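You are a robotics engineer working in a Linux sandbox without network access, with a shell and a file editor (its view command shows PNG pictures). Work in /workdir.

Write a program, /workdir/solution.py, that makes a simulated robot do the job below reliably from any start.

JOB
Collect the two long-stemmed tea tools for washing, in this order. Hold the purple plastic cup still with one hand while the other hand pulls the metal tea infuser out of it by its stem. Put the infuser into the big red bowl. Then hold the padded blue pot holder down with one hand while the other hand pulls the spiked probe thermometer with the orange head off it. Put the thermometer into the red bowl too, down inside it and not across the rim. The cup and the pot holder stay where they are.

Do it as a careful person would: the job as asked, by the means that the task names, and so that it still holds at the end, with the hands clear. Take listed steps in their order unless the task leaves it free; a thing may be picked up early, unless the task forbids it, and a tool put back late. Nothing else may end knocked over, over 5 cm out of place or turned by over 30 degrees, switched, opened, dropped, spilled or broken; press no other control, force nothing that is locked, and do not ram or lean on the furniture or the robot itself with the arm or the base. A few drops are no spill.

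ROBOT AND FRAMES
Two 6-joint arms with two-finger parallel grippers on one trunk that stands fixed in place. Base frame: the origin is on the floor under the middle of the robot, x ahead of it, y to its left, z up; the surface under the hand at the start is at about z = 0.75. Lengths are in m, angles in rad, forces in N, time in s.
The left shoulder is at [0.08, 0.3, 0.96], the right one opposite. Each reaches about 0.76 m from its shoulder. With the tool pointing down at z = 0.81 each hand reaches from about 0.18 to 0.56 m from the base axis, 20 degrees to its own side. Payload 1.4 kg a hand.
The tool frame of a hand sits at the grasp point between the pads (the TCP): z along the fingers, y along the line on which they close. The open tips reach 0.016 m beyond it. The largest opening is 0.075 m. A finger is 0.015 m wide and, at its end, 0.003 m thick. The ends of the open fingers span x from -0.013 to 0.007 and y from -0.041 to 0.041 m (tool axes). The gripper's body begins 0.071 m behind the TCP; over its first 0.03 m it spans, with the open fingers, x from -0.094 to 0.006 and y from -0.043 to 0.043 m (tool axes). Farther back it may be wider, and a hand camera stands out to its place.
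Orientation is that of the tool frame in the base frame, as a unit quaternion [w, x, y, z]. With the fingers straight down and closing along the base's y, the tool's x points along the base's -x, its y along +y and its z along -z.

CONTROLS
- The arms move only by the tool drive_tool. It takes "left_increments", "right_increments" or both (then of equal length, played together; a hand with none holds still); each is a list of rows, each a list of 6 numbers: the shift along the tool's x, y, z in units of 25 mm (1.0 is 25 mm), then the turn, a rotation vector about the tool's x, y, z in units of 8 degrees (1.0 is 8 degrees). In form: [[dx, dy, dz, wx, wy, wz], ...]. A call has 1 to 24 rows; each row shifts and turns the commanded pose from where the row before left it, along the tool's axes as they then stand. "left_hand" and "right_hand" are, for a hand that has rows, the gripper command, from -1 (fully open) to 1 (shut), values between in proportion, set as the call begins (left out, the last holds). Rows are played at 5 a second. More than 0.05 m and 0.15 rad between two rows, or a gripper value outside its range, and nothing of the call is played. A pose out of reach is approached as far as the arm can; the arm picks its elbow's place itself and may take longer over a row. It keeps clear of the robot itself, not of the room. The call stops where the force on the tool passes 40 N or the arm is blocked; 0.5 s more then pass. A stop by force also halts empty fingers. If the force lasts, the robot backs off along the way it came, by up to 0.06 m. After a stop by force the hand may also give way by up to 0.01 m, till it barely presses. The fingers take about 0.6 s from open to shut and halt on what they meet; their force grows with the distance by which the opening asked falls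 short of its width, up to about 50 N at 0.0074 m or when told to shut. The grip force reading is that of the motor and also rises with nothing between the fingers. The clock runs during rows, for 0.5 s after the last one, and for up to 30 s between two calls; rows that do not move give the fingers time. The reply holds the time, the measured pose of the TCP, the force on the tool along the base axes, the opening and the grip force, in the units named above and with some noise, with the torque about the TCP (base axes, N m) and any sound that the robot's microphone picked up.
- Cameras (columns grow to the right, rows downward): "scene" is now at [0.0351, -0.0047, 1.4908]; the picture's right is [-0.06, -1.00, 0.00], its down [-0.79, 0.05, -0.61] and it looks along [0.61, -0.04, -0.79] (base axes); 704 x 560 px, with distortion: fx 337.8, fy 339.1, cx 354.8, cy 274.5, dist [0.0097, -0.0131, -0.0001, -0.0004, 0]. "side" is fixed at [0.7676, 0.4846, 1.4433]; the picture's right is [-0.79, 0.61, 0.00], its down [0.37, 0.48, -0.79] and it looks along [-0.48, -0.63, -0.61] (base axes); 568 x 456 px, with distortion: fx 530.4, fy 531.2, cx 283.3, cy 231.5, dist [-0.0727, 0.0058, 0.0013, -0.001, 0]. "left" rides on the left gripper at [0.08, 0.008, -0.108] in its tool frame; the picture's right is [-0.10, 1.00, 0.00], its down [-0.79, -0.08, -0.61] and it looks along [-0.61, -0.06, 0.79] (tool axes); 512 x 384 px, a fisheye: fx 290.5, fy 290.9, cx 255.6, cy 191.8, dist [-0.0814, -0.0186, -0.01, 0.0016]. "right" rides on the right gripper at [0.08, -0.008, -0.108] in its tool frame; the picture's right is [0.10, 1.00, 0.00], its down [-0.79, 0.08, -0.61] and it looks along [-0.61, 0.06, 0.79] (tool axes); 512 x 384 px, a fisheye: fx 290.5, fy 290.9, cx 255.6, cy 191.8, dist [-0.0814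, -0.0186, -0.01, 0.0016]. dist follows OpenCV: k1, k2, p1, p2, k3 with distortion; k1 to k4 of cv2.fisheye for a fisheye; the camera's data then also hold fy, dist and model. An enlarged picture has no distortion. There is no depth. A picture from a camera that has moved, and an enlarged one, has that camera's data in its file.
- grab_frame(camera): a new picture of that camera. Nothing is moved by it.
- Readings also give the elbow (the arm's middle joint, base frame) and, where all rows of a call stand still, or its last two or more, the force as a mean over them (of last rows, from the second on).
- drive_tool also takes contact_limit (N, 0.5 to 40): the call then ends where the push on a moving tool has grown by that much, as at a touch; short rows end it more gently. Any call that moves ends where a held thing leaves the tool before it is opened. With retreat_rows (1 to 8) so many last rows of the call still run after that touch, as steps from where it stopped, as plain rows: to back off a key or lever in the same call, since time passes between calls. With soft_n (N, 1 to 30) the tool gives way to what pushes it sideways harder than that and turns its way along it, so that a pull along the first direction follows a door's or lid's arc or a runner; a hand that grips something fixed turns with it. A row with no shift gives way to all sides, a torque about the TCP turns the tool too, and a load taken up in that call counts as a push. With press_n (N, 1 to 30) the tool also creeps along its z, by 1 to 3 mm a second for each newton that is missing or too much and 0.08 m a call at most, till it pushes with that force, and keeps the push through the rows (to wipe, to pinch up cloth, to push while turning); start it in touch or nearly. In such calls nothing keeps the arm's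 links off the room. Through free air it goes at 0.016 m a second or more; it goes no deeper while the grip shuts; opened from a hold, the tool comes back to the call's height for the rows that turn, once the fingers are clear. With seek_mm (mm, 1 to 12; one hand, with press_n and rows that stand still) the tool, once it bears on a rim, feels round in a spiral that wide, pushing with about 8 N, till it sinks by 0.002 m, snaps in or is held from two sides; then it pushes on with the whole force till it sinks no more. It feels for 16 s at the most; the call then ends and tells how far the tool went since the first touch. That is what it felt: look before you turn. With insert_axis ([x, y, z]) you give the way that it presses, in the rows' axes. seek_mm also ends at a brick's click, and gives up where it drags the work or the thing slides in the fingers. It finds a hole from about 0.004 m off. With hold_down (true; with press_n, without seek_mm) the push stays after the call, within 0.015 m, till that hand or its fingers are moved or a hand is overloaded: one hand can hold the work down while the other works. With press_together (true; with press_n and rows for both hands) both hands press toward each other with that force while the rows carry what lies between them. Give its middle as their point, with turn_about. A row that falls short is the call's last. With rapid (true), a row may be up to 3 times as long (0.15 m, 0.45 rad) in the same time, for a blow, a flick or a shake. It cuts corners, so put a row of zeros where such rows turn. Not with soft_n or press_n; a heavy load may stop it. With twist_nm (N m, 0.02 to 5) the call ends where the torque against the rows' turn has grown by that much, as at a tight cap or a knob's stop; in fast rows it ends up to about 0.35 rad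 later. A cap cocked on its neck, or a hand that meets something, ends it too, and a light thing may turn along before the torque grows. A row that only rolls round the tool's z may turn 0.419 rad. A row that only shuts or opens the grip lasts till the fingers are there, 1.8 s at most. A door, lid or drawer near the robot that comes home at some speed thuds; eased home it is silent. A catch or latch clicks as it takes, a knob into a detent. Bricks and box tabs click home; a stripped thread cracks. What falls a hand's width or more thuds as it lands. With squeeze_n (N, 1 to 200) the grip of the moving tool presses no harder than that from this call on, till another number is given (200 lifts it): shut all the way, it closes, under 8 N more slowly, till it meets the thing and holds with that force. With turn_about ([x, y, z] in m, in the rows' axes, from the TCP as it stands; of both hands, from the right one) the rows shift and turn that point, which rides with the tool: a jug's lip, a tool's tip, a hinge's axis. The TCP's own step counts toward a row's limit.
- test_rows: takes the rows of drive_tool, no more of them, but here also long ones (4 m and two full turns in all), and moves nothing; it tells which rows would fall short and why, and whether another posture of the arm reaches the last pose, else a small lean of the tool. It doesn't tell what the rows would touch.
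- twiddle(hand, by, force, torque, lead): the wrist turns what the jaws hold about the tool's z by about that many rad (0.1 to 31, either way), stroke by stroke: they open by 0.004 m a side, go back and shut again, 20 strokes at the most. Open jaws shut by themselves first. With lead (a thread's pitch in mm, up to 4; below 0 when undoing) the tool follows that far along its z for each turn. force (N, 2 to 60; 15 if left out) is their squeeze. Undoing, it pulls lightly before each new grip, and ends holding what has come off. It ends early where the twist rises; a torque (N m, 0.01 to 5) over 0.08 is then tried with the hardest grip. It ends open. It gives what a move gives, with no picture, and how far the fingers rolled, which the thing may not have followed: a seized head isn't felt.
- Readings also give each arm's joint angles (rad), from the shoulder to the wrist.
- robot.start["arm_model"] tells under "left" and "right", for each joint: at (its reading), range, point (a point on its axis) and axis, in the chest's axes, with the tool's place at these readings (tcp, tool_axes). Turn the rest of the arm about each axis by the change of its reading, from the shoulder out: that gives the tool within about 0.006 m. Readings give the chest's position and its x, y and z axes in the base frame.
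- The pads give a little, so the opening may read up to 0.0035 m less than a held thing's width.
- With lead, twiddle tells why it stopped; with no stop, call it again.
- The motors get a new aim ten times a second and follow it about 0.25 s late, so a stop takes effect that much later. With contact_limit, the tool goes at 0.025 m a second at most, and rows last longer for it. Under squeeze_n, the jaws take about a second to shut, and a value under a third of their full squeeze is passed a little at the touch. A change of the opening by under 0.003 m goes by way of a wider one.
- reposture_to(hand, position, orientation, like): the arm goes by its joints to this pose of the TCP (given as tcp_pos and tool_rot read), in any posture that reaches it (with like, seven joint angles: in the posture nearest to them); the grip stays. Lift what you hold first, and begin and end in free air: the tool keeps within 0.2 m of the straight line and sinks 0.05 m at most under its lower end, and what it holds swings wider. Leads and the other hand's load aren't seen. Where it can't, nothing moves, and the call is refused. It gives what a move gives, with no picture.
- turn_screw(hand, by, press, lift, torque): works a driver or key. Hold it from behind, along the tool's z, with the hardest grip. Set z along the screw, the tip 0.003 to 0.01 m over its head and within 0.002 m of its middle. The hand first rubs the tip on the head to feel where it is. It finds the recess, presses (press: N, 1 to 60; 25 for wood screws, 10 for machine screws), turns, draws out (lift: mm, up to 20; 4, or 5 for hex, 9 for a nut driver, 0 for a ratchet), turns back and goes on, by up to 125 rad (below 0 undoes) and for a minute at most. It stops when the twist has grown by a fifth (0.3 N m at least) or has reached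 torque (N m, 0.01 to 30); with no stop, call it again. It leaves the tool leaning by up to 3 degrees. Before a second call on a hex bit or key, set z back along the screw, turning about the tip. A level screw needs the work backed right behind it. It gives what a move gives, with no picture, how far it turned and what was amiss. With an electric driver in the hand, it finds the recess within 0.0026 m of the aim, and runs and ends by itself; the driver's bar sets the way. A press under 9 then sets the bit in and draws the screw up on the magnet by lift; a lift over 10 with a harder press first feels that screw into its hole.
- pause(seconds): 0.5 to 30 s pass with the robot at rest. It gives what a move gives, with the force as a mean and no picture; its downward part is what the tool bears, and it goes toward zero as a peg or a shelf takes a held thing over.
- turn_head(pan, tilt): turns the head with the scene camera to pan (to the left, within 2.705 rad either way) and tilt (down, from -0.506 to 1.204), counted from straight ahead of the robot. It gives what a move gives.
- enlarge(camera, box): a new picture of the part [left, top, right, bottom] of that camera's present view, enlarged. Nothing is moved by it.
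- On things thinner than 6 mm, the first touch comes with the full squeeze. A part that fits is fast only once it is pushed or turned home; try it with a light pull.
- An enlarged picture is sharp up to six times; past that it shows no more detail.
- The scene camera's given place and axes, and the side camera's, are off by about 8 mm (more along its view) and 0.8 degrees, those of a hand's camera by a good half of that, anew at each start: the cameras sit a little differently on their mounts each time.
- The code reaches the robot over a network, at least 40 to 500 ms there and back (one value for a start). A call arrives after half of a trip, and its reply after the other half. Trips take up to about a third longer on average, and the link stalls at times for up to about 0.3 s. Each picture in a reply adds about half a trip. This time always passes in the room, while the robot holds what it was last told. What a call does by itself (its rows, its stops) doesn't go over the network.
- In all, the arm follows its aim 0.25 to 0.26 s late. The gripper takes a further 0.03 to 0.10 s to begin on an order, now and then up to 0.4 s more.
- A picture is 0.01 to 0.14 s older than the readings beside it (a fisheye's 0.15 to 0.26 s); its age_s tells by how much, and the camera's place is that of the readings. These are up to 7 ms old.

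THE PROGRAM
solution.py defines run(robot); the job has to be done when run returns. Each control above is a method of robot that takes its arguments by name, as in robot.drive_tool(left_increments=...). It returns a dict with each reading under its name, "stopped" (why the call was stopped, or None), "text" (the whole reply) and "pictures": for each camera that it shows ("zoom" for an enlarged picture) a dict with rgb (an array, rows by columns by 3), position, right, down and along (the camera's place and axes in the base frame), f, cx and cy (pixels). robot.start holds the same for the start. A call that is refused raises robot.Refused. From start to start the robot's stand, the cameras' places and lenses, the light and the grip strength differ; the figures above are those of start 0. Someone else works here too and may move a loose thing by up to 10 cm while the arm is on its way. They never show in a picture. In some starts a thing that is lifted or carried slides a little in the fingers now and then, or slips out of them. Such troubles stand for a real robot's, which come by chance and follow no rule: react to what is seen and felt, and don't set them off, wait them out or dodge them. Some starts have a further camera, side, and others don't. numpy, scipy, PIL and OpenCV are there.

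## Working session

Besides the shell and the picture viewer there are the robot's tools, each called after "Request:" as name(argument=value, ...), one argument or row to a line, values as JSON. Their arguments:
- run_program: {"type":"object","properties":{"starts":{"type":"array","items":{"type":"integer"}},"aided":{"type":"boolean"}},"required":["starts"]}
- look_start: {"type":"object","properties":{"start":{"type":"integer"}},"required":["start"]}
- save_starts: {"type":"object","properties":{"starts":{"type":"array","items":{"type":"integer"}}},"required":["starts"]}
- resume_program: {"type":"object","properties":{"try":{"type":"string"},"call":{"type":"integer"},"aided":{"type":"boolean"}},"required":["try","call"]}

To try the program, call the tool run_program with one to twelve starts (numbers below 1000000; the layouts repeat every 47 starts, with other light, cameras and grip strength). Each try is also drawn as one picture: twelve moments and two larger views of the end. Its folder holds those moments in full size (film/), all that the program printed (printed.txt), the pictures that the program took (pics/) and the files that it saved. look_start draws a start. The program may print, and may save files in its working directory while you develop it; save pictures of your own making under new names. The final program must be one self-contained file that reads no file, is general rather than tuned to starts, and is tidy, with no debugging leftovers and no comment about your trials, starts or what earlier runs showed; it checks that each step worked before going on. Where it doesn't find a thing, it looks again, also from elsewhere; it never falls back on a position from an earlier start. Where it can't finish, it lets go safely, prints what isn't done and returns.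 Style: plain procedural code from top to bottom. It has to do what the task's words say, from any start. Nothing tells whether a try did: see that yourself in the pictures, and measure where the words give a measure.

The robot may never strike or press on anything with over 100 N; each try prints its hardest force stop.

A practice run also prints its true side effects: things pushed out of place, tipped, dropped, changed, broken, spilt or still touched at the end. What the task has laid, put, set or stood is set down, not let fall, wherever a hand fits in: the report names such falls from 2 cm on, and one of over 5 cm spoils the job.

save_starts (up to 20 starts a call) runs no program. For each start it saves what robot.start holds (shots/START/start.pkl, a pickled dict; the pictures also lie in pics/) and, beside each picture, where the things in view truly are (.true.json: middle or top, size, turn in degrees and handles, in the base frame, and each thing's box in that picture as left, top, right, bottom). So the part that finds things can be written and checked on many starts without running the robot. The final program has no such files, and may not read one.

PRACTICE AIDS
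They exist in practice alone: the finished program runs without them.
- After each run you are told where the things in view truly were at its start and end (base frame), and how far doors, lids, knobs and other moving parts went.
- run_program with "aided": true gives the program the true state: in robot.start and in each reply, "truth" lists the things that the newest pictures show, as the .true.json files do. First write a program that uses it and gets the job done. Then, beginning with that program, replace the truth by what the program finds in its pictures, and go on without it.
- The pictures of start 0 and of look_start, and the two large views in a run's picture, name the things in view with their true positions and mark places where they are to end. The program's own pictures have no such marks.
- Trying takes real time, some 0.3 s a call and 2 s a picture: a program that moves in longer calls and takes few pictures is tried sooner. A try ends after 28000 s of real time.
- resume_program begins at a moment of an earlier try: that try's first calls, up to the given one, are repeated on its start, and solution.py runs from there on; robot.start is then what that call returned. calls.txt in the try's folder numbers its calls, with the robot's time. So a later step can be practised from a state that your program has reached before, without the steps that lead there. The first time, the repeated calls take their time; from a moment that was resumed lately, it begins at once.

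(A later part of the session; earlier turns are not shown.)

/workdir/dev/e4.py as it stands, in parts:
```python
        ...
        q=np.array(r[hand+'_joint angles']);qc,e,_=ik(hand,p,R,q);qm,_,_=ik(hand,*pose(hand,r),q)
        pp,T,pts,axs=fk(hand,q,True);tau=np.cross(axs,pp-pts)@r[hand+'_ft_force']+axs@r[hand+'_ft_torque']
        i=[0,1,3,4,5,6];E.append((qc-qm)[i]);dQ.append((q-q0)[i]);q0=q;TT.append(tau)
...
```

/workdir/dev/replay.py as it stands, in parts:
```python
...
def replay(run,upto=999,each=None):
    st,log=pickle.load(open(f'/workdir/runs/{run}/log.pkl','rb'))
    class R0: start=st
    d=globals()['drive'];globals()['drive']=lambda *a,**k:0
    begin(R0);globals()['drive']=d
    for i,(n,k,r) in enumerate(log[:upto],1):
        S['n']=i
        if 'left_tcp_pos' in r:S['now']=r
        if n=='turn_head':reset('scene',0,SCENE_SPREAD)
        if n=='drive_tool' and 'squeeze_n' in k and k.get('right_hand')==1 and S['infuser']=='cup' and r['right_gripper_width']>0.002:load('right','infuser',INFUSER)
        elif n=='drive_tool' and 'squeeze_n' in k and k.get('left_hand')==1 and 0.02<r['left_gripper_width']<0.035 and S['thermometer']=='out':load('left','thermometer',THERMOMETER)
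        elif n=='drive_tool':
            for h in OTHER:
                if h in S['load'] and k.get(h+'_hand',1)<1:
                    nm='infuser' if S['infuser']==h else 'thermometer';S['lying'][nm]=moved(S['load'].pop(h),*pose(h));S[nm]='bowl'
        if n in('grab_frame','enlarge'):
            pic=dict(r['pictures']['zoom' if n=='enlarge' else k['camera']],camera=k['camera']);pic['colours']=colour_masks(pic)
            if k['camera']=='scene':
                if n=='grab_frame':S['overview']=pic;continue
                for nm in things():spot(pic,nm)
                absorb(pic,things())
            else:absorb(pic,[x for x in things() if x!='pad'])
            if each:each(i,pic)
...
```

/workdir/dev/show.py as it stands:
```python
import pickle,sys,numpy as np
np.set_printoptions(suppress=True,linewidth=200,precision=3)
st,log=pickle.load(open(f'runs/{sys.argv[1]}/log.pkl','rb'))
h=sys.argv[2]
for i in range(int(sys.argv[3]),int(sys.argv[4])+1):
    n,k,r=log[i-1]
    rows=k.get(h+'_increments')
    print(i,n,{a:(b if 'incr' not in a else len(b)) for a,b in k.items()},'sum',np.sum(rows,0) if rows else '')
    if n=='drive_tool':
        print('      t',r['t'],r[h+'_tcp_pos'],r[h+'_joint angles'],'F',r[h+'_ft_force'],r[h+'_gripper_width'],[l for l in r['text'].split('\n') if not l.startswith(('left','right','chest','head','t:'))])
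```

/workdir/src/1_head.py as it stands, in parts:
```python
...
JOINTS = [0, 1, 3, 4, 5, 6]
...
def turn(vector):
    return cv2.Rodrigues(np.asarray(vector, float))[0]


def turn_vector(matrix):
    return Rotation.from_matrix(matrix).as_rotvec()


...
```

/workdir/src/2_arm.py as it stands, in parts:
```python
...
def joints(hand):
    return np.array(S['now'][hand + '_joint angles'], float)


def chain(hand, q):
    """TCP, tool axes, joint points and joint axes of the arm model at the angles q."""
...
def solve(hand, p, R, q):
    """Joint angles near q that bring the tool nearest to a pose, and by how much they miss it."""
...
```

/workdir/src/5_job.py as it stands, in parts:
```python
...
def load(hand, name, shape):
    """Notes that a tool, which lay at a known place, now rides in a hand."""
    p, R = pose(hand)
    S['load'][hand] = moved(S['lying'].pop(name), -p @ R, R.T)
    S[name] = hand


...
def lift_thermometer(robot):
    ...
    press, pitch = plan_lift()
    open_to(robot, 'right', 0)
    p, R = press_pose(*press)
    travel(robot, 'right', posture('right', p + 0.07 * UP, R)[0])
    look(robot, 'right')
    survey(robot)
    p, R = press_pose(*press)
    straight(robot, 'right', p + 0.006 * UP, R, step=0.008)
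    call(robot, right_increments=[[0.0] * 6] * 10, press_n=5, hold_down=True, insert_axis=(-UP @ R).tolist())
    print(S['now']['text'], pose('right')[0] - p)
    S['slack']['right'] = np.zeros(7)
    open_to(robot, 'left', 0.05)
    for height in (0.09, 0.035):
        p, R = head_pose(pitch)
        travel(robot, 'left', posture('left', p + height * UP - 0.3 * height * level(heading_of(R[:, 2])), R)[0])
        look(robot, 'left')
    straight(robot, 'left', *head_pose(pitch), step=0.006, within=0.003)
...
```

View /workdir/dev/m.png

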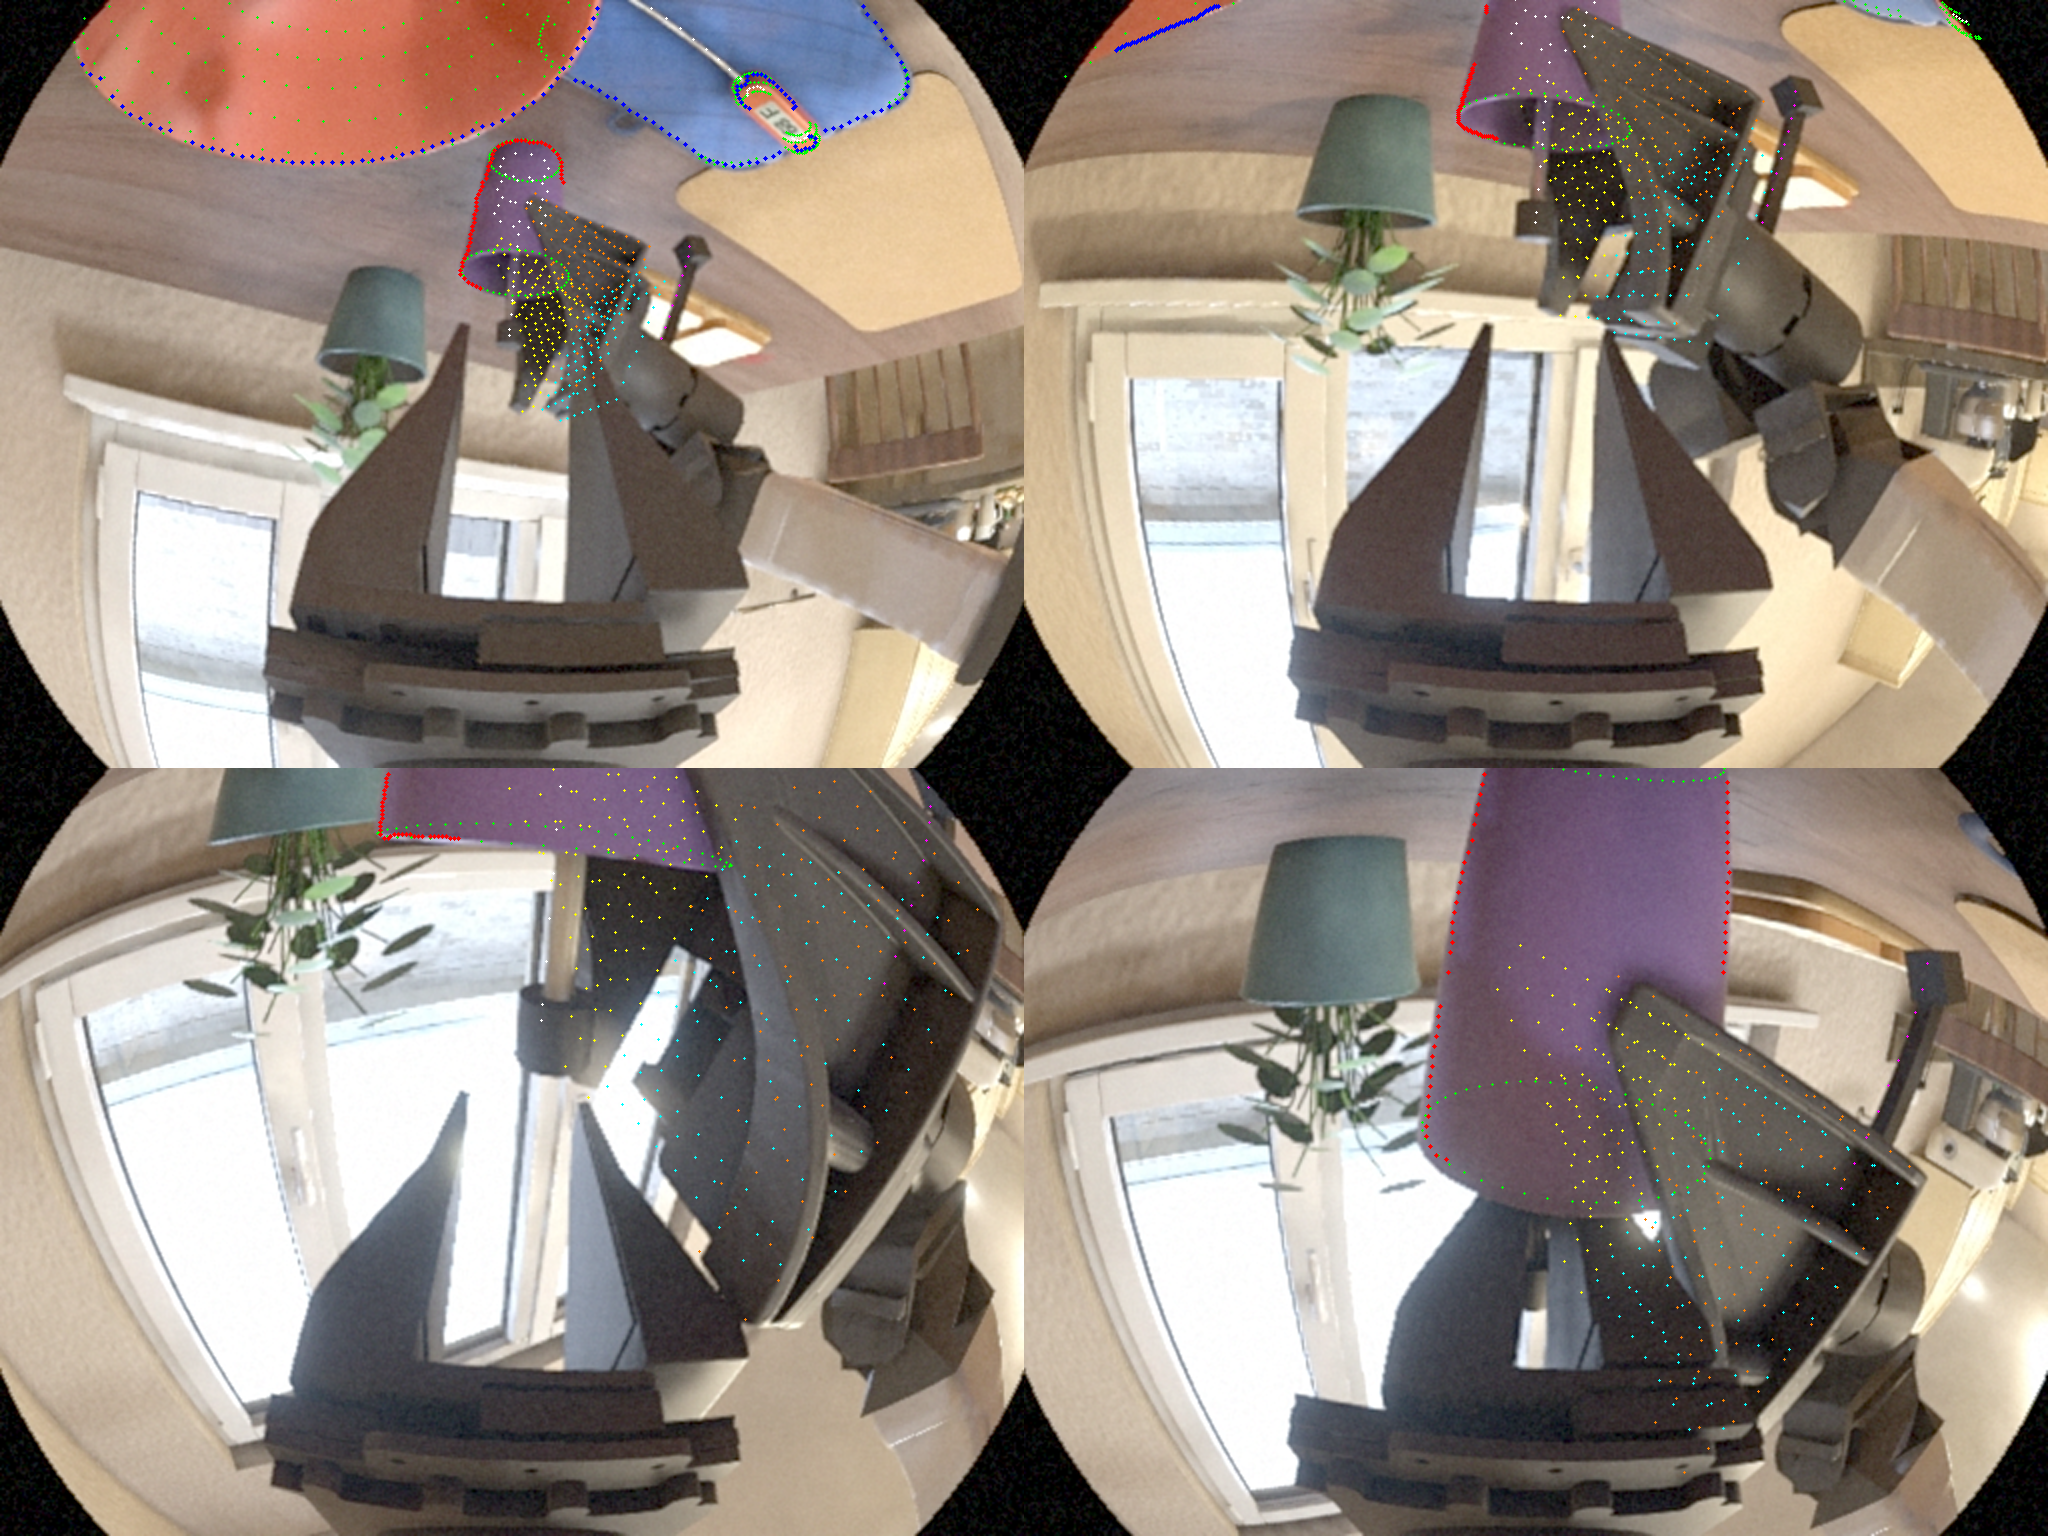

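```bash
cd /workdir && cat > dev/k1.py <<'EOF'
import sys;sys.argv=sys.argv[:1]
__name__='x'
exec(open('/workdir/dev/replay.py').read())
for run,h,upto in(('007_start1','right',58),('007_start1','left',100),('007_start0','left',40)):
    replay(run,0);st,log=pickle.load(open(f'runs/{run}/log.pkl','rb'))
    aim=joints(h);p,R=chain(h,aim)[:2];L=[];T=[]
    for i,(n,k,r) in enumerate(log[:upto],1):
        if n!='drive_tool' or h+'_increments' not in k:continue
        for row in k[h+'_increments']:
            row=np.array(row);p=p+R@row[:3]*0.025;R=R@turn(row[3:]*np.radians(8))
            for it in range(6):
                a,A,pts,ax=chain(h,aim);J=np.vstack([np.cross(ax,a-pts).T,0.2*ax.T])
                aim=aim+np.insert(np.linalg.solve(J.T@J+1e-5*np.eye(6),J.T@np.r_[p-a,0.2*turn_vector(R@A.T)]),2,0)
        q=np.array(r[h+'_joint angles']);a,A,pts,ax=chain(h,q);J=np.vstack([np.cross(ax,a-pts).T,ax.T])
        tau=-J.T@np.r_[r[h+'_ft_force'],r[h+'_ft_torque']]
        print(i,'lead',((aim-q)[JOINTS]*1000).round(),'tau',tau.round(2),'dp',((p-a)*1000).round(),'q3 %.2f'%q[3],r[h+'_ft_force'],r[h+'_ft_torque'])
        L.append((aim-q)[JOINTS]);T.append(tau)
    L=np.array(L);T=np.array(T);print([np.polyfit(L[:,j],T[:,j],1).round(2) for j in range(6)])
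EOF
python3 dev/k1.py
```

```text
2 lead [-10. -10.   3.  -2.  -9.  -4.] tau [ 0.19  0.41  2.09  1.53 -0.12  0.08] dp [-1. -1.  2.] q3 1.75 [6.0, -2.1, 2.7] [0.0, 0.07, -0.01]
17 lead [-6. -7. -3. -0. -4. -4.] tau [-0.06  0.02  0.49  0.42  0.04 -0.03] dp [ 0. -1.  3.] q3 1.75 [1.8, -0.1, 0.4] [0.0, 0.02, -0.04]
18 lead [  4.  18. -20.   2.   5.   3.] tau [ 0.47 -1.98 -3.85 -3.02 -0.18  0.11] dp [ 2.  4. -2.] q3 1.08 [-8.7, -8.4, -4.4] [0.04, -0.07, -0.04]
20 lead [ -2.  12.  -2. -18.   0.  -2.] tau [-0.26 -0.27 -1.36 -1.17 -0.03  0.07] dp [ 3.  1. -4.] q3 1.01 [-5.5, -3.9, -0.2] [-0.08, 0.06, 0.01]
22 lead [-4. 13. 19. -2. -6. -4.] tau [ 0.28  1.85  1.41  0.63 -0.03 -0.02] dp [ -1.  -3. -18.] q3 0.74 [2.4, 1.4, 2.7] [-0.08, 0.18, -0.03]
24 lead [ 2. 64. 37. 98. -5. -9.] tau [ 0.81  5.84  3.09  1.46 -0.24 -0.15] dp [-13.  -9. -87.] q3 0.79 [-5.2, -5.5, 8.6] [0.03, 0.4, 0.11]
26 lead [ 5. 59. 15. 88.  2.  3.] tau [ 0.53  4.37  2.52  1.08 -0.07  0.08] dp [-17.  -9. -69.] q3 0.66 [-1.6, -2.4, 6.6] [-0.1, 0.18, 0.17]
27 lead [ 7. 57. -1. 73. -2. 15.] tau [ 0.2   4.36  1.97  0.7  -0.15  0.2 ] dp [-15.  -4. -57.] q3 0.60 [-8.5, -7.2, 7.5] [-0.1, 0.02, 0.22]
28 lead [ 9. 27.  7. 16.  0. 19.] tau [ 0.27  2.01  1.03  0.35 -0.03  0.13] dp [ -9.   3. -27.] q3 0.55 [-2.1, -2.3, 3.3] [-0.11, 0.07, 0.15]
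29 lead [ 7. 27. -6. 40. -2.  8.] tau [ 0.68  0.72  0.01 -0.11 -0.26  0.09] dp [ -8.   1. -26.] q3 0.56 [-4.8, -4.9, 1.8] [0.03, -0.05, 0.05]
31 lead [   0.   61. -258.  123.   -5.   -3.] tau [-0.14 -3.98 -2.6  -1.28  0.03  0.03] dp [ 4.  4. 50.] q3 0.23 [-0.5, -0.1, -5.3] [-0.09, 0.05, -0.03]
32 lead [  -2. -167.  253. -114.   -5.   -3.] tau [ 0.44 -2.39 -1.57 -0.78 -0.11  0.03] dp [ 2.  1. 29.] q3 0.23 [0.1, -0.6, -3.2] [-0.03, 0.03, -0.04]
37 lead [ -6. -68.  66.  -9.  -4.  -9.] tau [-0.08  0.63  2.02  2.73 -0.06  0.5 ] dp [ 2. -2. 20.] q3 0.47 [9.3, 6.5, 0.6] [-0.06, 0.0, 0.0]
38 lead [  -6.  191. -421.  275.   -4.   -2.] tau [-0.28 -1.27 -1.97 -2.14  0.17 -0.44] dp [-6. -7.  8.] q3 0.44 [-8.6, -5.1, -2.4] [0.23, -0.29, -0.05]
41 lead [  -1.   45. -139.  172.    7.    3.] tau [ 0.48 -1.06 -0.37  0.37 -0.05  0.06] dp [-13. -12.  11.] q3 0.43 [0.2, -1.0, -3.2] [0.4, -0.46, 0.02]
43 lead [ -5.   2. -67.  49.   0.  -9.] tau [-0.63 -1.17 -1.   -0.49  0.28 -0.12] dp [ 4. -0. 16.] q3 0.79 [-2.5, -0.1, -2.1] [0.02, -0.01, -0.02]
45 lead [ -3.   2. -25.  27.   1.  -2.] tau [ 0.22  0.28 -0.08 -0.28 -0.07 -0.05] dp [ 1. -2.  5.] q3 0.90 [-0.7, -1.0, 0.9] [0.0, 0.02, 0.0]
46 lead [ -6.   9. -45.  40.   5.  -0.] tau [-0.28  0.72  1.    0.72  0.14  0.09] dp [ 3. -3.  7.] q3 0.93 [2.2, 2.2, 0.7] [0.03, 0.07, -0.03]
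48 lead [ -4.   9. -46.  42.   7.  -2.] tau [-0.01 -0.38 -0.85 -0.77  0.03 -0.11] dp [ 3. -2.  7.] q3 0.93 [-2.6, -1.8, 0.1] [0.02, 0.01, 0.03]
50 lead [  -3.   53. -131.   90.    5.   -2.] tau [-0.45 -0.66 -1.31 -1.34  0.21 -0.25] dp [ 2. -2.  7.] q3 0.69 [-5.0, -2.3, -0.6] [0.02, 0.02, 0.0]
52 lead [ -8.   5. -54.  37.   4.   2.] tau [-0.28  0.07  1.11  0.94  0.18  0.06] dp [ 2. -4. 13.] q3 1.76 [4.0, -0.2, 1.0] [0.04, 0.03, 0.06]
54 lead [ -8.   6. -57.  38.  -3.  -2.] tau [-0.04  0.34  1.04  0.64  0.01  0.09] dp [ 3. -3. 13.] q3 1.77 [2.5, -0.7, 1.8] [0.01, 0.04, 0.06]
55 lead [ -4.  19. -63.  42.   9.  -9.] tau [ 1.85 -2.1  -3.27 -2.82 -0.42  0.52] dp [ 4. -1.  8.] q3 0.74 [-5.7, -11.2, -2.3] [0.07, 0.02, 0.09]
56 lead [ -1.  20. -72.  47.  13.   1.] tau [ 2.32 -1.92 -3.54 -3.42 -0.74  0.73] dp [ 3.  1. 10.] q3 0.66 [-5.5, -15.3, -0.3] [0.02, 0.06, 0.09]
[array([38.54,  0.33]), array([6.87, 0.06]), array([5.9 , 0.08]), array([-3.22, -0.1 ]), array([-11.65,  -0.06]), array([2.69, 0.07])]
1 lead [ -6.  -9.  12. -14. -11.  -5.] tau [-0.41  0.34  1.06  0.64  0.19 -0.04] dp [ 0.  0. -1.] q3 1.74 [3.0, -0.8, 1.9] [0.04, 0.07, 0.02]
6 lead [ -6.  -7.  10. -14. -11.  -5.] tau [-0.2   0.32  1.25  0.85  0.1  -0.01] dp [ 1.  0. -1.] q3 1.74 [3.6, 0.1, 1.9] [0.01, 0.05, 0.02]
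7 lead [ 4.  3. 10. -3. -3. -4.] tau [ 0.11  0.76  0.07 -0.52  0.03 -0.12] dp [-1. -3. -4.] q3 0.38 [-2.5, 0.3, 1.7] [0.05, 0.01, 0.03]
9 lead [  4.  13.  -9.  -7. -11.   4.] tau [-0.43  0.15 -0.5  -0.83  0.32 -0.23] dp [ 0. -4. -3.] q3 0.48 [-5.0, 0.1, 1.7] [0.05, 0.01, 0.03]
11 lead [  4. -16.  20. -26. -10.  11.] tau [ 0.34 -0.39  0.04  0.29 -0.34  0.1 ] dp [ 1. -3.  6.] q3 0.55 [2.1, 0.1, -1.2] [0.06, -0.01, 0.03]
13 lead [  2.  -6.  15. -16.   5.   5.] tau [ 1.84  0.16  1.17  1.31 -0.92  0.34] dp [ 0. -1. -1.] q3 0.60 [9.3, 0.9, -1.7] [-0.02, 0.09, -0.07]
14 lead [ 1. 13. -2. -1.  6.  2.] tau [-1.84  0.07 -0.9  -1.12  1.   -0.32] dp [-1.  0. -8.] q3 0.60 [-7.8, -1.1, 2.0] [-0.08, -0.02, -0.06]
15 lead [1. 9. 0. 1. 3. 0.] tau [-0.4   0.4  -0.11 -0.37  0.27 -0.13] dp [-1. -0. -6.] q3 0.60 [-2.7, -0.1, 1.4] [0.08, 0.02, 0.05]
34 lead [  2.   6.   7. -10.   8.   2.] tau [-1.32 -0.46 -1.21 -1.23  0.8  -0.36] dp [-0. -0. -6.] q3 0.59 [-7.9, -0.3, 1.2] [-0.08, 0.01, -0.01]
35 lead [ -6.  11. -20.  21. -15. -14.] tau [-0.72  0.03 -0.12 -0.16  0.13 -0.06] dp [-0.  2.  1.] q3 0.58 [-1.1, -1.2, 0.3] [0.06, -0.02, 0.09]
36 lead [ -5. -15.  10.   5.   4.   1.] tau [-0.32  0.35  1.51  1.15  0.18  0.06] dp [-4.  1.  1.] q3 1.73 [4.5, 0.2, 1.8] [-0.01, -0.04, -0.05]
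61 lead [ -2. -11.   5.   5.   4.   1.] tau [-0.15  0.15  0.75  0.6   0.1   0.04] dp [-3.  0.  2.] q3 1.74 [2.3, 0.2, 0.8] [-0.02, -0.03, -0.04]
62 lead [  7.  12. -13.   6.   4.  -2.] tau [ 0.21 -1.11 -2.58 -1.87  0.03 -0.36] dp [ 1. -3. -1.] q3 1.39 [-7.7, 1.4, -1.1] [0.0, -0.04, 0.02]
64 lead [ 8. 33.  7.  8. -2.  9.] tau [ 0.4   1.02 -0.49 -1.12 -0.08 -0.11] dp [-10.  -2. -15.] q3 1.47 [-3.6, 1.7, 4.2] [-0.14, 0.24, -0.07]
66 lead [  5.  30.   5.  -8. -12.   0.] tau [ 0.26  1.95  1.86  0.73 -0.28  0.19] dp [ -6.  -2. -13.] q3 1.50 [3.2, 0.1, 3.4] [0.01, -0.02, -0.05]
68 lead [  5.  28.   5.   1. -12.   4.] tau [ 0.21  1.83  0.9  -0.12 -0.32 -0.04] dp [ -8.  -2. -12.] q3 1.50 [0.0, 0.4, 4.7] [0.12, 0.04, 0.04]
70 lead [ -6. -22.  -6.   5.  -6. -10.] tau [-0.14 -1.08  0.33  0.94  0.11  0.11] dp [ 5.  0. 10.] q3 1.49 [3.3, -0.9, -4.2] [0.04, -0.06, 0.05]
75 lead [ 0.  4.  5. -7.  6.  1.] tau [ 0.4   0.11  0.27  0.34 -0.1   0.04] dp [ 1.  0. -4.] q3 0.45 [1.8, -0.5, 0.2] [0.02, 0.07, -0.07]
77 lead [ -5.  25. -21.  12.   3.  -9.] tau [-0.18  0.62  0.34  0.01  0.1  -0.07] dp [ 2.  3. -7.] q3 0.75 [-0.2, -0.4, 1.3] [0.01, 0.07, 0.05]
80 lead [ -1.   1. -23.   9.   0.  -6.] tau [ 0.04 -1.63 -1.66 -1.29 -0.06  0.14] dp [ 2. -1.  6.] q3 0.52 [-3.7, 3.5, -2.9] [-0.01, -0.05, 0.03]
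82 lead [-5. 10.  3. -5. -3. -6.] tau [-0.03  0.52  0.42  0.19  0.03 -0.09] dp [ 1.  2. -6.] q3 0.87 [0.4, -0.6, 0.9] [0.0, 0.02, 0.06]
85 lead [ 2.  9. -6.  0.  7. -9.] tau [-0.17 -1.05 -1.36 -1.39  0.11  0.12] dp [ 1.  0. -3.] q3 0.41 [-4.4, 3.6, -1.6] [-0.07, 0.02, 0.02]
87 lead [  1. -19.   3.  -8.   0.  -3.] tau [-0.26  0.68  1.63  1.56  0.07 -0.24] dp [ 2. -2.  9.] q3 0.84 [4.5, -5.0, 0.0] [0.06, 0.04, 0.04]
90 lead [  6.  43. -93.  44.   8.  13.] tau [-0.17 -1.15 -1.48 -1.4   0.08  0.2 ] dp [ 1. -4.  2.] q3 0.51 [-4.3, 3.7, -1.8] [-0.05, 0.0, -0.04]
92 lead [ 4. 14.  2. -5. -1.  6.] tau [ 0.04  0.81  0.4  -0.03 -0.02  0.01] dp [-2. -2. -8.] q3 0.75 [-0.1, 0.2, 1.7] [0.04, 0.02, 0.0]
94 lead [ -1.  31.  14. -24.   3.  -0.] tau [-0.28  3.28  2.28  0.73  0.13 -0.16] dp [ -1.   2. -19.] q3 0.88 [1.4, -2.2, 5.9] [0.04, 0.06, 0.05]
95 lead [  1.  45.  17. -31.  -1.  -5.] tau [-0.28  4.88  3.52  1.28  0.1  -0.28] dp [ -4.   2. -27.] q3 0.89 [2.5, -3.4, 8.5] [0.04, -0.01, 0.11]
96 lead [  1.  59.  21. -38.  -2.  -6.] tau [ 0.11  3.98  1.5  -0.58 -0.08  0.02] dp [ -5.   3. -35.] q3 0.89 [-2.7, 2.6, 8.7] [0.04, -0.09, 0.09]
98 lead [  1.  15.  13. -16.  -2.  -4.] tau [-0.14  0.96  0.51  0.01  0.02 -0.09] dp [ -2.   1. -11.] q3 0.90 [-0.2, -0.4, 2.0] [0.08, 0.03, 0.09]
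100 lead [ -1.  19. -30.  17.  -1.   0.] tau [ 0.1  -1.23 -1.55 -1.24 -0.    0.17] dp [ 1. -0. -2.] q3 0.69 [-3.6, 3.7, -1.6] [-0.07, -0.02, -0.01]
[array([36.64, -0.13]), array([43.06,  0.04]), array([35.23,  0.31]), array([-26.11,  -0.18]), array([11.66,  0.07]), array([ 3.56, -0.04])]
1 lead [-4. -8.  6. -6. -9. -1.] tau [-0.53  0.6   1.94  1.19  0.26 -0.09] dp [ 0. -0.  1.] q3 1.74 [5.4, -0.8, 3.4] [0.04, 0.12, 0.07]
6 lead [-2. -8.  4. -6. -9.  1.] tau [-0.41  0.27  0.95  0.62  0.19 -0.1 ] dp [ 1. -1.  1.] q3 1.74 [2.9, -1.0, 1.5] [0.06, 0.05, 0.07]
7 lead [  6.  21. -20. 120. -10.  -5.] tau [-1.21 -0.54 -1.36 -1.74  0.04 -0.02] dp [-25.  -2.  -9.] q3 0.39 [-10.9, 0.3, -1.8] [0.06, -0.76, 0.09]
9 lead [  3. -13.  31.  -9. -10.   2.] tau [ 2.19  1.19  2.04  1.55 -0.62  0.36] dp [-5. -2. -1.] q3 0.82 [9.2, 0.6, 0.2] [0.07, 0.05, 0.01]
12 lead [-1. 10.  3. 80.  8. -3.] tau [-1.9  -1.48 -1.82 -1.64  0.19 -0.  ] dp [-17.   4. -11.] q3 0.44 [-9.6, -1.1, -4.3] [-0.08, -0.65, 0.01]
14 lead [  5.   6.  11. -13. -10.   4.] tau [-1.17 -0.37 -1.39 -1.41  0.34 -0.33] dp [-2. -4. -4.] q3 0.73 [-8.0, 0.7, 1.3] [0.08, -0.03, 0.02]
17 lead [ -2. -21.  14.  12.  13.  -1.] tau [0.7  0.81 2.03 2.54 0.02 0.45] dp [-4.  3.  6.] q3 0.48 [11.2, -1.7, 1.1] [-0.02, 0.0, 0.06]
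19 lead [  4.   4.  24. -22.  -9.   8.] tau [0.81 1.91 1.4  0.54 0.03 0.08] dp [-4. -3. -7.] q3 0.84 [2.2, 0.6, 3.1] [0.12, 0.01, 0.05]
21 lead [ 5.  2. 12. -1. -7. -5.] tau [-2.08 -1.27 -2.44 -2.26  0.67 -0.55] dp [-4. -3. -4.] q3 0.65 [-12.8, 1.2, 1.0] [0.06, -0.04, 0.06]
24 lead [ -1.  10. -42.  48.  14.   2.] tau [0.57 0.99 1.73 1.96 0.07 0.44] dp [-4.  3.  4.] q3 0.48 [8.1, -1.0, 1.4] [-0.06, -0.1, -0.02]
26 lead [ 6.  8. -3.  1. -8.  5.] tau [-1.18 -0.29 -1.41 -1.31  0.44 -0.32] dp [-2. -4. -3.] q3 0.87 [-7.6, 0.5, 1.2] [0.08, -0.03, 0.04]
28 lead [ 5. -1.  0.  5. -9. -2.] tau [ 2.31  0.65  1.64  1.75 -0.78  0.4 ] dp [-2. -3.  1.] q3 0.57 [10.5, 0.1, -1.4] [0.03, 0.08, -0.04]
31 lead [ -2. -26.  18. 142.   8.  -3.] tau [-0.34 -0.69  0.42  1.44 -0.1   0.84] dp [-32.   6.   1.] q3 0.33 [2.7, -1.2, -3.3] [-0.18, -1.02, -0.07]
33 lead [  5. -19.  17.  -8. -10.   4.] tau [ 3.41  0.87  2.71  2.17 -1.09  0.55] dp [-2. -4.  6.] q3 1.04 [12.2, 2.1, -1.8] [0.13, -0.02, 0.02]
[array([54.09, -0.02]), array([-19.46,   0.14]), array([15.78,  0.38]), array([-4.7,  0.5]), array([8.16, 0.  ]), array([-1.87,  0.12])]
```

```bash
cd /workdir && python3 dev/replay.py 007_start0 5 10 20 23 | cut -c1-250; python3 dev/show.py 007_start0 left 7 7;  python3 dev/show.py 007_start0 left 12 12; python3 dev/show.py 007_start0 left 31 31
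```

```text
   [5] scene dtcp  {'cup': [-28, -6, 0], 'bowl': [-35, 12, 2], 'pad': [27, -4, -1], 'head': [-15, -5, 0]} [(35, {'cup': 0.4, 'bowl': 1.0, 'pad': 0.5, 'head': 0.3})] 1 
   [8] left dtcp [-16.0, 4.0, -26.0] {'cup': [-5, -4, 1], 'bowl': [-2, -4, 0], 'head': [-4, -4, 0]} [(26, {'cup': 0.3, 'bowl': 0.5, 'head': 0.5})] 1 
   [10] left dtcp [-0.0, -1.0, 3.0] {'head': [-40, 5, -8]} [(191, {'bowl': 3.8, 'head': 4.1})] 8 [(47, {'head': 2.8})]
   [11] scene dtcp  {'cup': [0, 0, 0], 'bowl': [-1, 0, 0], 'pad': [0, 0, -1], 'head': [0, 0, 0]} [(32, {'cup': 0.5, 'bowl': 1.1, 'pad': 0.4, 'head': 0.4})] 1 
   [13] left dtcp [6.0, -1.0, 3.0] {'cup': [-3, 3, -6], 'bowl': [4, 0, 0], 'head': [-3, -1, -1]} [(110, {'cup': 0.9, 'bowl': 0.6, 'head': 0.4})] 7 [(59, {'cup': 1.1, 'bowl': 0.6, 'head': 0.4})]
   [15] left dtcp [4.0, 5.0, 5.0] {'cup': [-8, 1, -6], 'bowl': [-8, 6, -1], 'head': [-45, -28, -2]} [(132, {'cup': 0.8, 'bowl': 1.4, 'head': 1.5})] 7 [(108, {'cup': 0.8, 'bowl': 1.3, 'head': 0.4})]
   [16] scene dtcp  {'cup': [22, -1, 2], 'bowl': [0, 0, 0], 'pad': [0, -1, -1], 'head': [0, -1, 0]} [(119, {'cup': 3.1, 'bowl': 0.9, 'pad': 0.4, 'head': 0.5})] 5 [(120, {'cup': 3.0, 'bowl': 0.9, 'pad': 0.4, 'head': 0.5})]
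   [18] left dtcp [2.0, -1.0, -2.0] {'cup': [-19, 2, 2], 'bowl': [1, 0, 0], 'head': [-10, 0, 0]} [(124, {'cup': 0.8, 'bowl': 0.7, 'head': 0.4})] 7 [(41, {'cup': 1.0, 'bowl': 0.7, 'head': 0.3})]
   [20] left dtcp [3.0, 1.0, 6.0] {'cup': [1, 0, -1], 'bowl': [1, 1, -1], 'head': [-1, 0, -1]} [(92, {'cup': 1.0, 'bowl': 1.6, 'head': 0.8})] 4 [(83, {'cup': 1.0, 'bowl': 1.4, 'head': 0.6})]
   [22] left dtcp [-1.0, 1.0, -0.0] {'cup': [0, 0, 0], 'bowl': [-1, 0, 0], 'head': [-36, -27, -1]} [(85, {'cup': 0.5, 'bowl': 1.2, 'head': 1.9})] 7 [(67, {'cup': 0.6, 'bowl': 1.2, 'head': 0.3})]
   [23] scene dtcp  {'cup': [20, -2, 0], 'bowl': [1, 0, 0], 'pad': [0, -1, 0], 'head': [-1, -1, 0]} [(98, {'cup': 6.3, 'bowl': 0.7, 'pad': 0.4, 'head': 0.3})] 5 [(98, {'cup': 6.3, 'bowl': 0.7, 'pad': 0.4, 'head': 0.3})]
7 drive_tool {'left_increments': 18} sum [-9.786  0.686  7.999  4.75  -2.633 10.429]
      t 16.9 [0.5976, 0.1653, 0.9292] [0.099, 1.119, 0.0, 0.393, 1.381, 0.827, -1.426] F [-10.9, 0.3, -1.8] 0.0751 []
12 drive_tool {'left_increments': 7} sum [-2.924 -0.252 -5.038 -0.199  2.748  1.448]
      t 26.7 [0.5911, 0.1621, 0.9712] [0.098, 1.019, 0.0, 0.436, 1.401, 0.794, -1.524] F [-9.6, -1.1, -4.3] 0.0751 []
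31 drive_tool {'left_increments': 7} sum [-2.349 -0.847 -5.646 -0.205  2.55   0.332]
      t 74.1 [0.6058, 0.1588, 0.94] [0.103, 1.138, 0.0, 0.328, 1.384, 0.803, -1.478] F [2.7, -1.2, -3.3] 0.0751 []
```

View /workdir/dev/m.png

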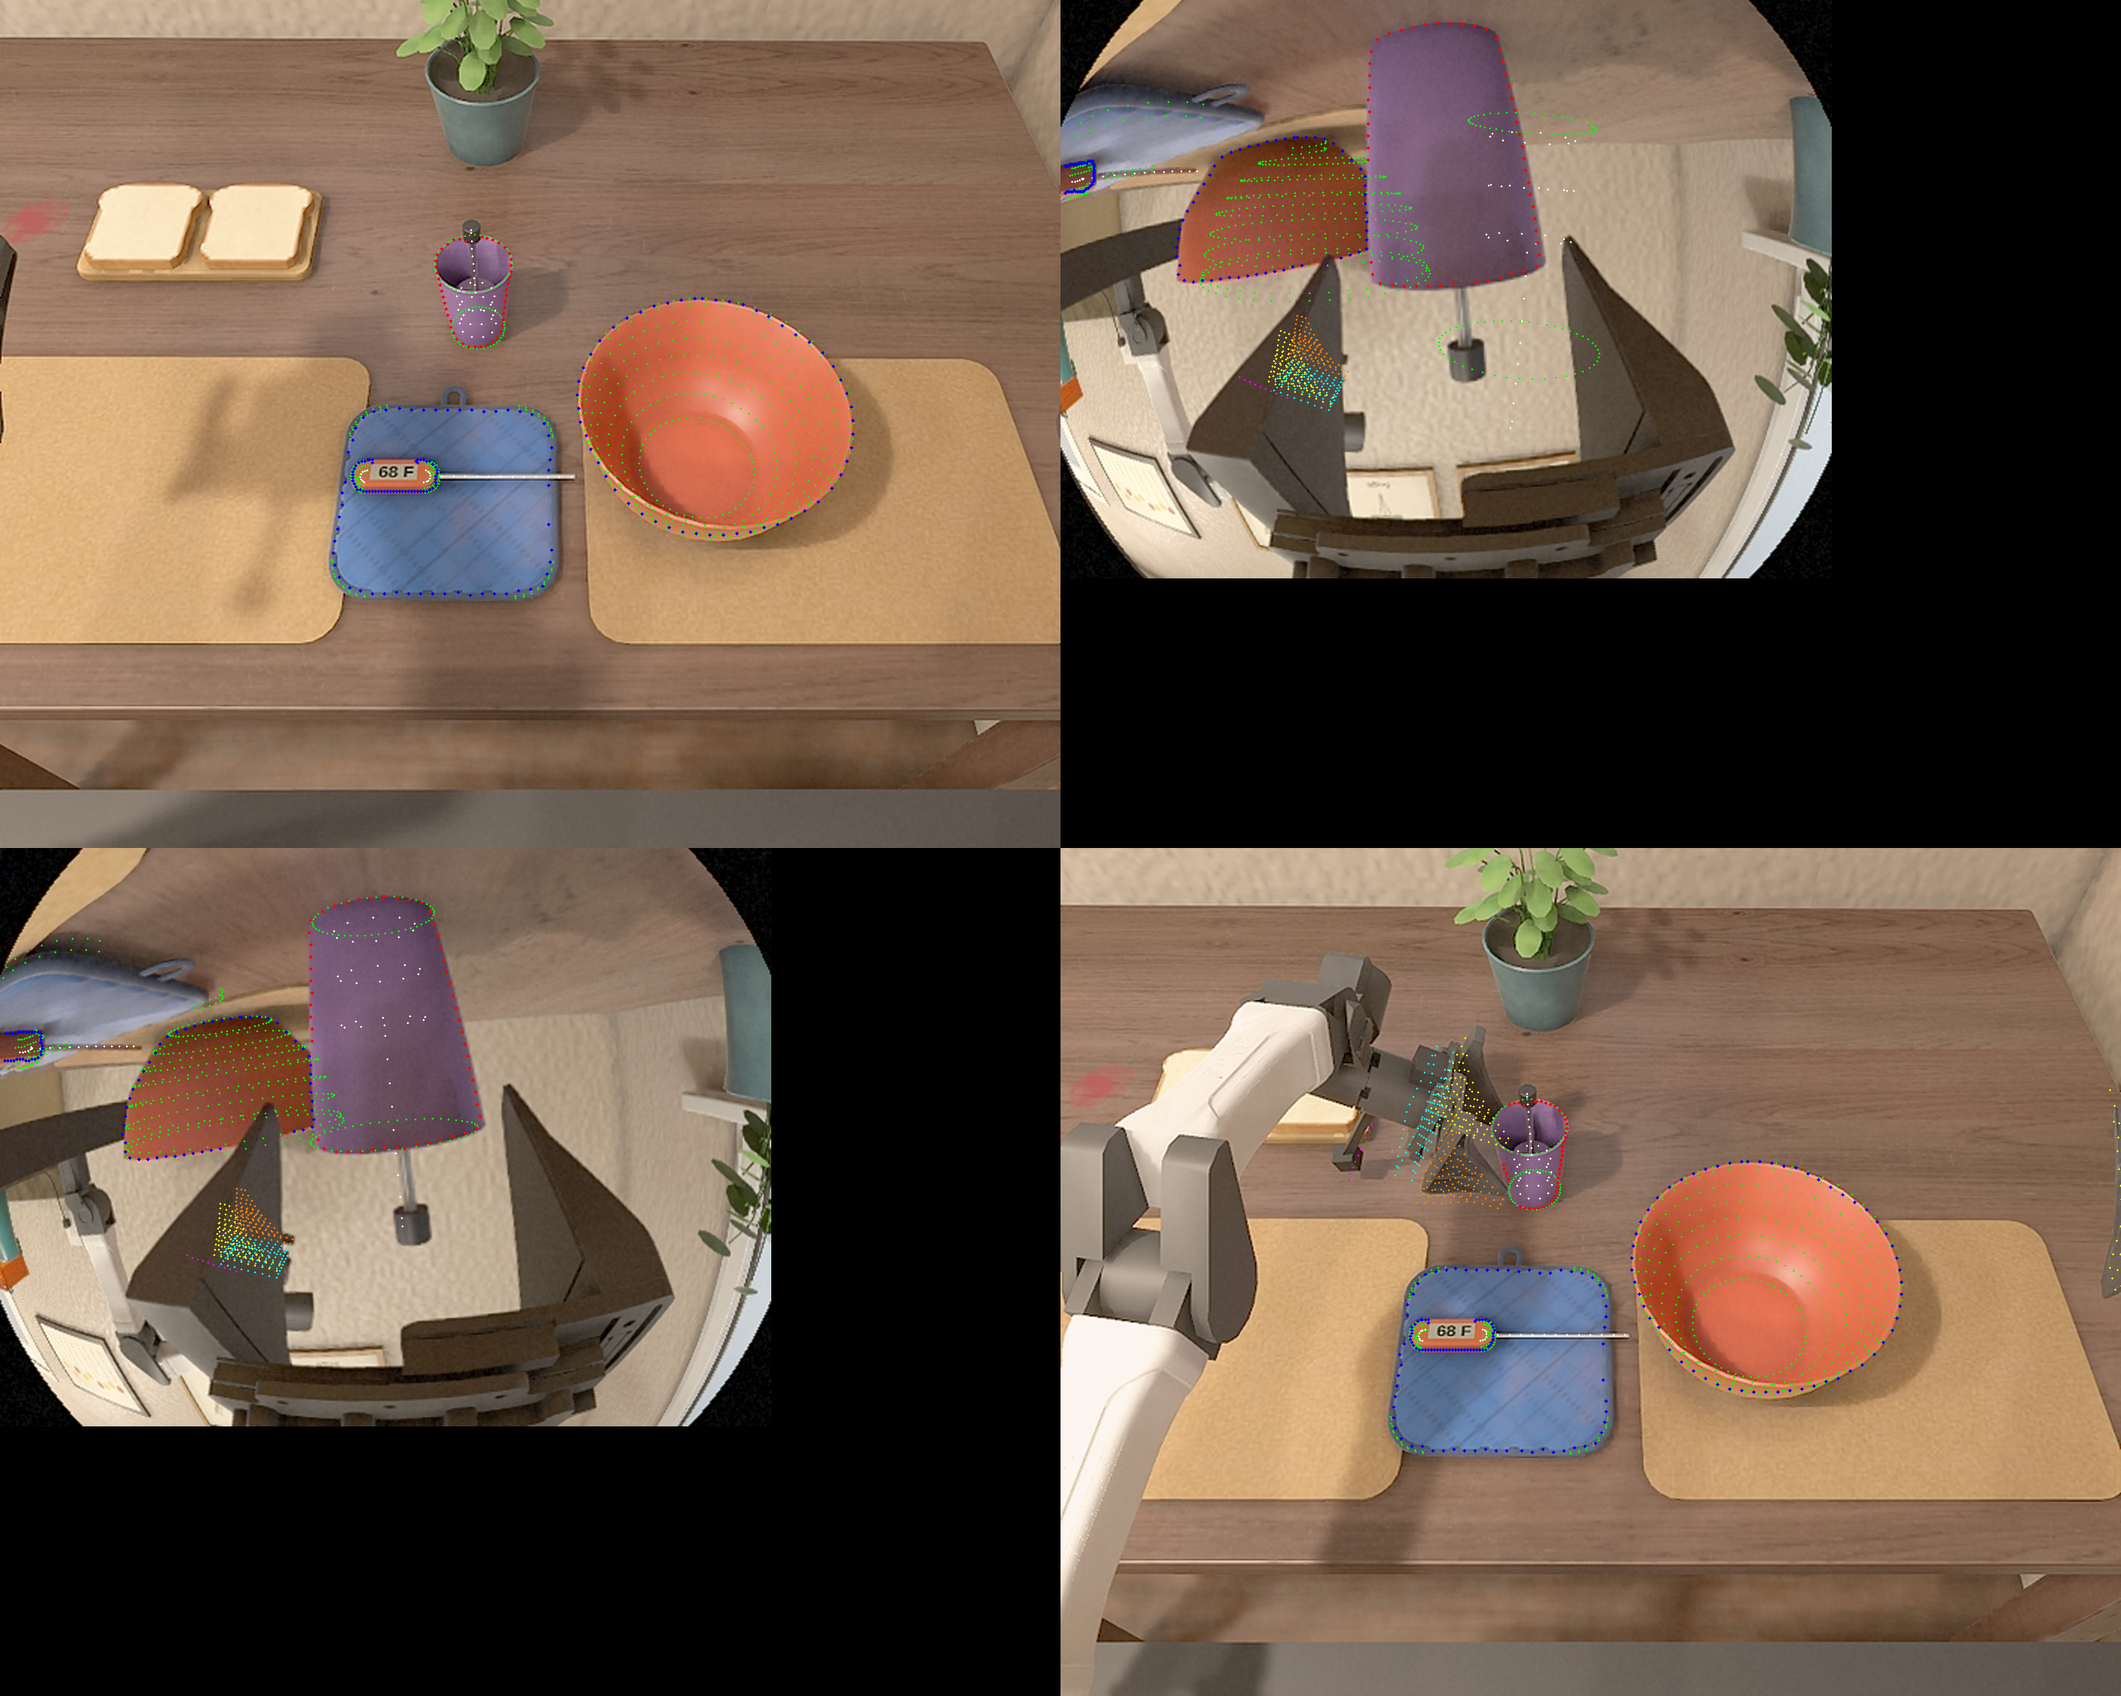

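```bash
cd /workdir && python3 dev/replay.py 007_start1 69 93 97 99 101 103 | cut -c1-250 | tail -12
```

```text
   [81] left dtcp [-2.0, -2.0, -2.0] {'cup': [0, -1, 0], 'bowl': [1, 0, 0]} [(36, {'cup': 0.7, 'bowl': 1.0})] 3 [(25, {'cup': 0.5, 'bowl': 0.7})]
   [83] left dtcp [1.0, 1.0, 2.0] {'cup': [0, 0, 0]} [(46, {'cup': 0.5, 'bowl': 2.0})] 4 [(7, {'cup': 0.6})]
   [84] scene dtcp  {'cup': [0, 0, 0], 'bowl': [0, 0, 0], 'pad': [0, -1, 0]} [(48, {'cup': 0.6, 'bowl': 1.4, 'pad': 0.3})] 4 [(46, {'cup': 0.6, 'bowl': 1.4, 'pad': 0.1})]
   [86] left dtcp [0.0, 1.0, -2.0] {'cup': [0, 0, 0], 'bowl': [0, 0, 0]} [(30, {'cup': 0.7, 'bowl': 0.8})] 1 
   [88] left dtcp [-1.0, -0.0, 2.0] {'cup': [0, 0, 0]} [(48, {'cup': 0.6, 'bowl': 2.3})] 4 [(10, {'cup': 0.6})]
   [89] scene dtcp  {'cup': [0, 0, 0], 'bowl': [0, 0, 0], 'pad': [0, -1, 0]} [(56, {'cup': 0.7, 'bowl': 1.3, 'pad': 0.2})] 4 [(55, {'cup': 0.7, 'bowl': 1.3, 'pad': 0.1})]
   [91] left dtcp [1.0, 1.0, -2.0] {'cup': [0, 0, 0], 'bowl': [0, 0, 0]} [(37, {'cup': 0.6, 'bowl': 1.0})] 3 [(32, {'cup': 0.6, 'bowl': 1.0})]
   [93] left dtcp [-1.0, -0.0, 1.0] {'cup': [0, 0, 0], 'bowl': [0, 0, 0]} [(48, {'cup': 0.7, 'bowl': 1.7})] 3 [(47, {'cup': 0.7, 'bowl': 1.9})]
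   [97] left dtcp [-3.0, 0.0, 1.0] {'cup': [0, 0, 0], 'bowl': [1, 0, 0]} [(33, {'cup': 0.5, 'bowl': 1.1})] 3 [(21, {'cup': 0.4, 'bowl': 0.8})]
   [99] left dtcp [0.0, -0.0, -1.0] {'bowl': [1, 0, 0]} [(21, {'bowl': 1.0})] 1 
   [101] left dtcp [1.0, 1.0, -0.0] {'cup': [0, 0, 0], 'bowl': [0, -1, 0]} [(55, {'cup': 0.5, 'bowl': 1.5})] 3 [(51, {'cup': 0.5, 'bowl': 1.5})]
   [103] scene dtcp  {'cup': [0, 0, 0], 'bowl': [-1, -1, 0], 'pad': [0, 0, 0]} [(37, {'cup': 0.6, 'bowl': 1.5, 'pad': 0.3})] 1 
```

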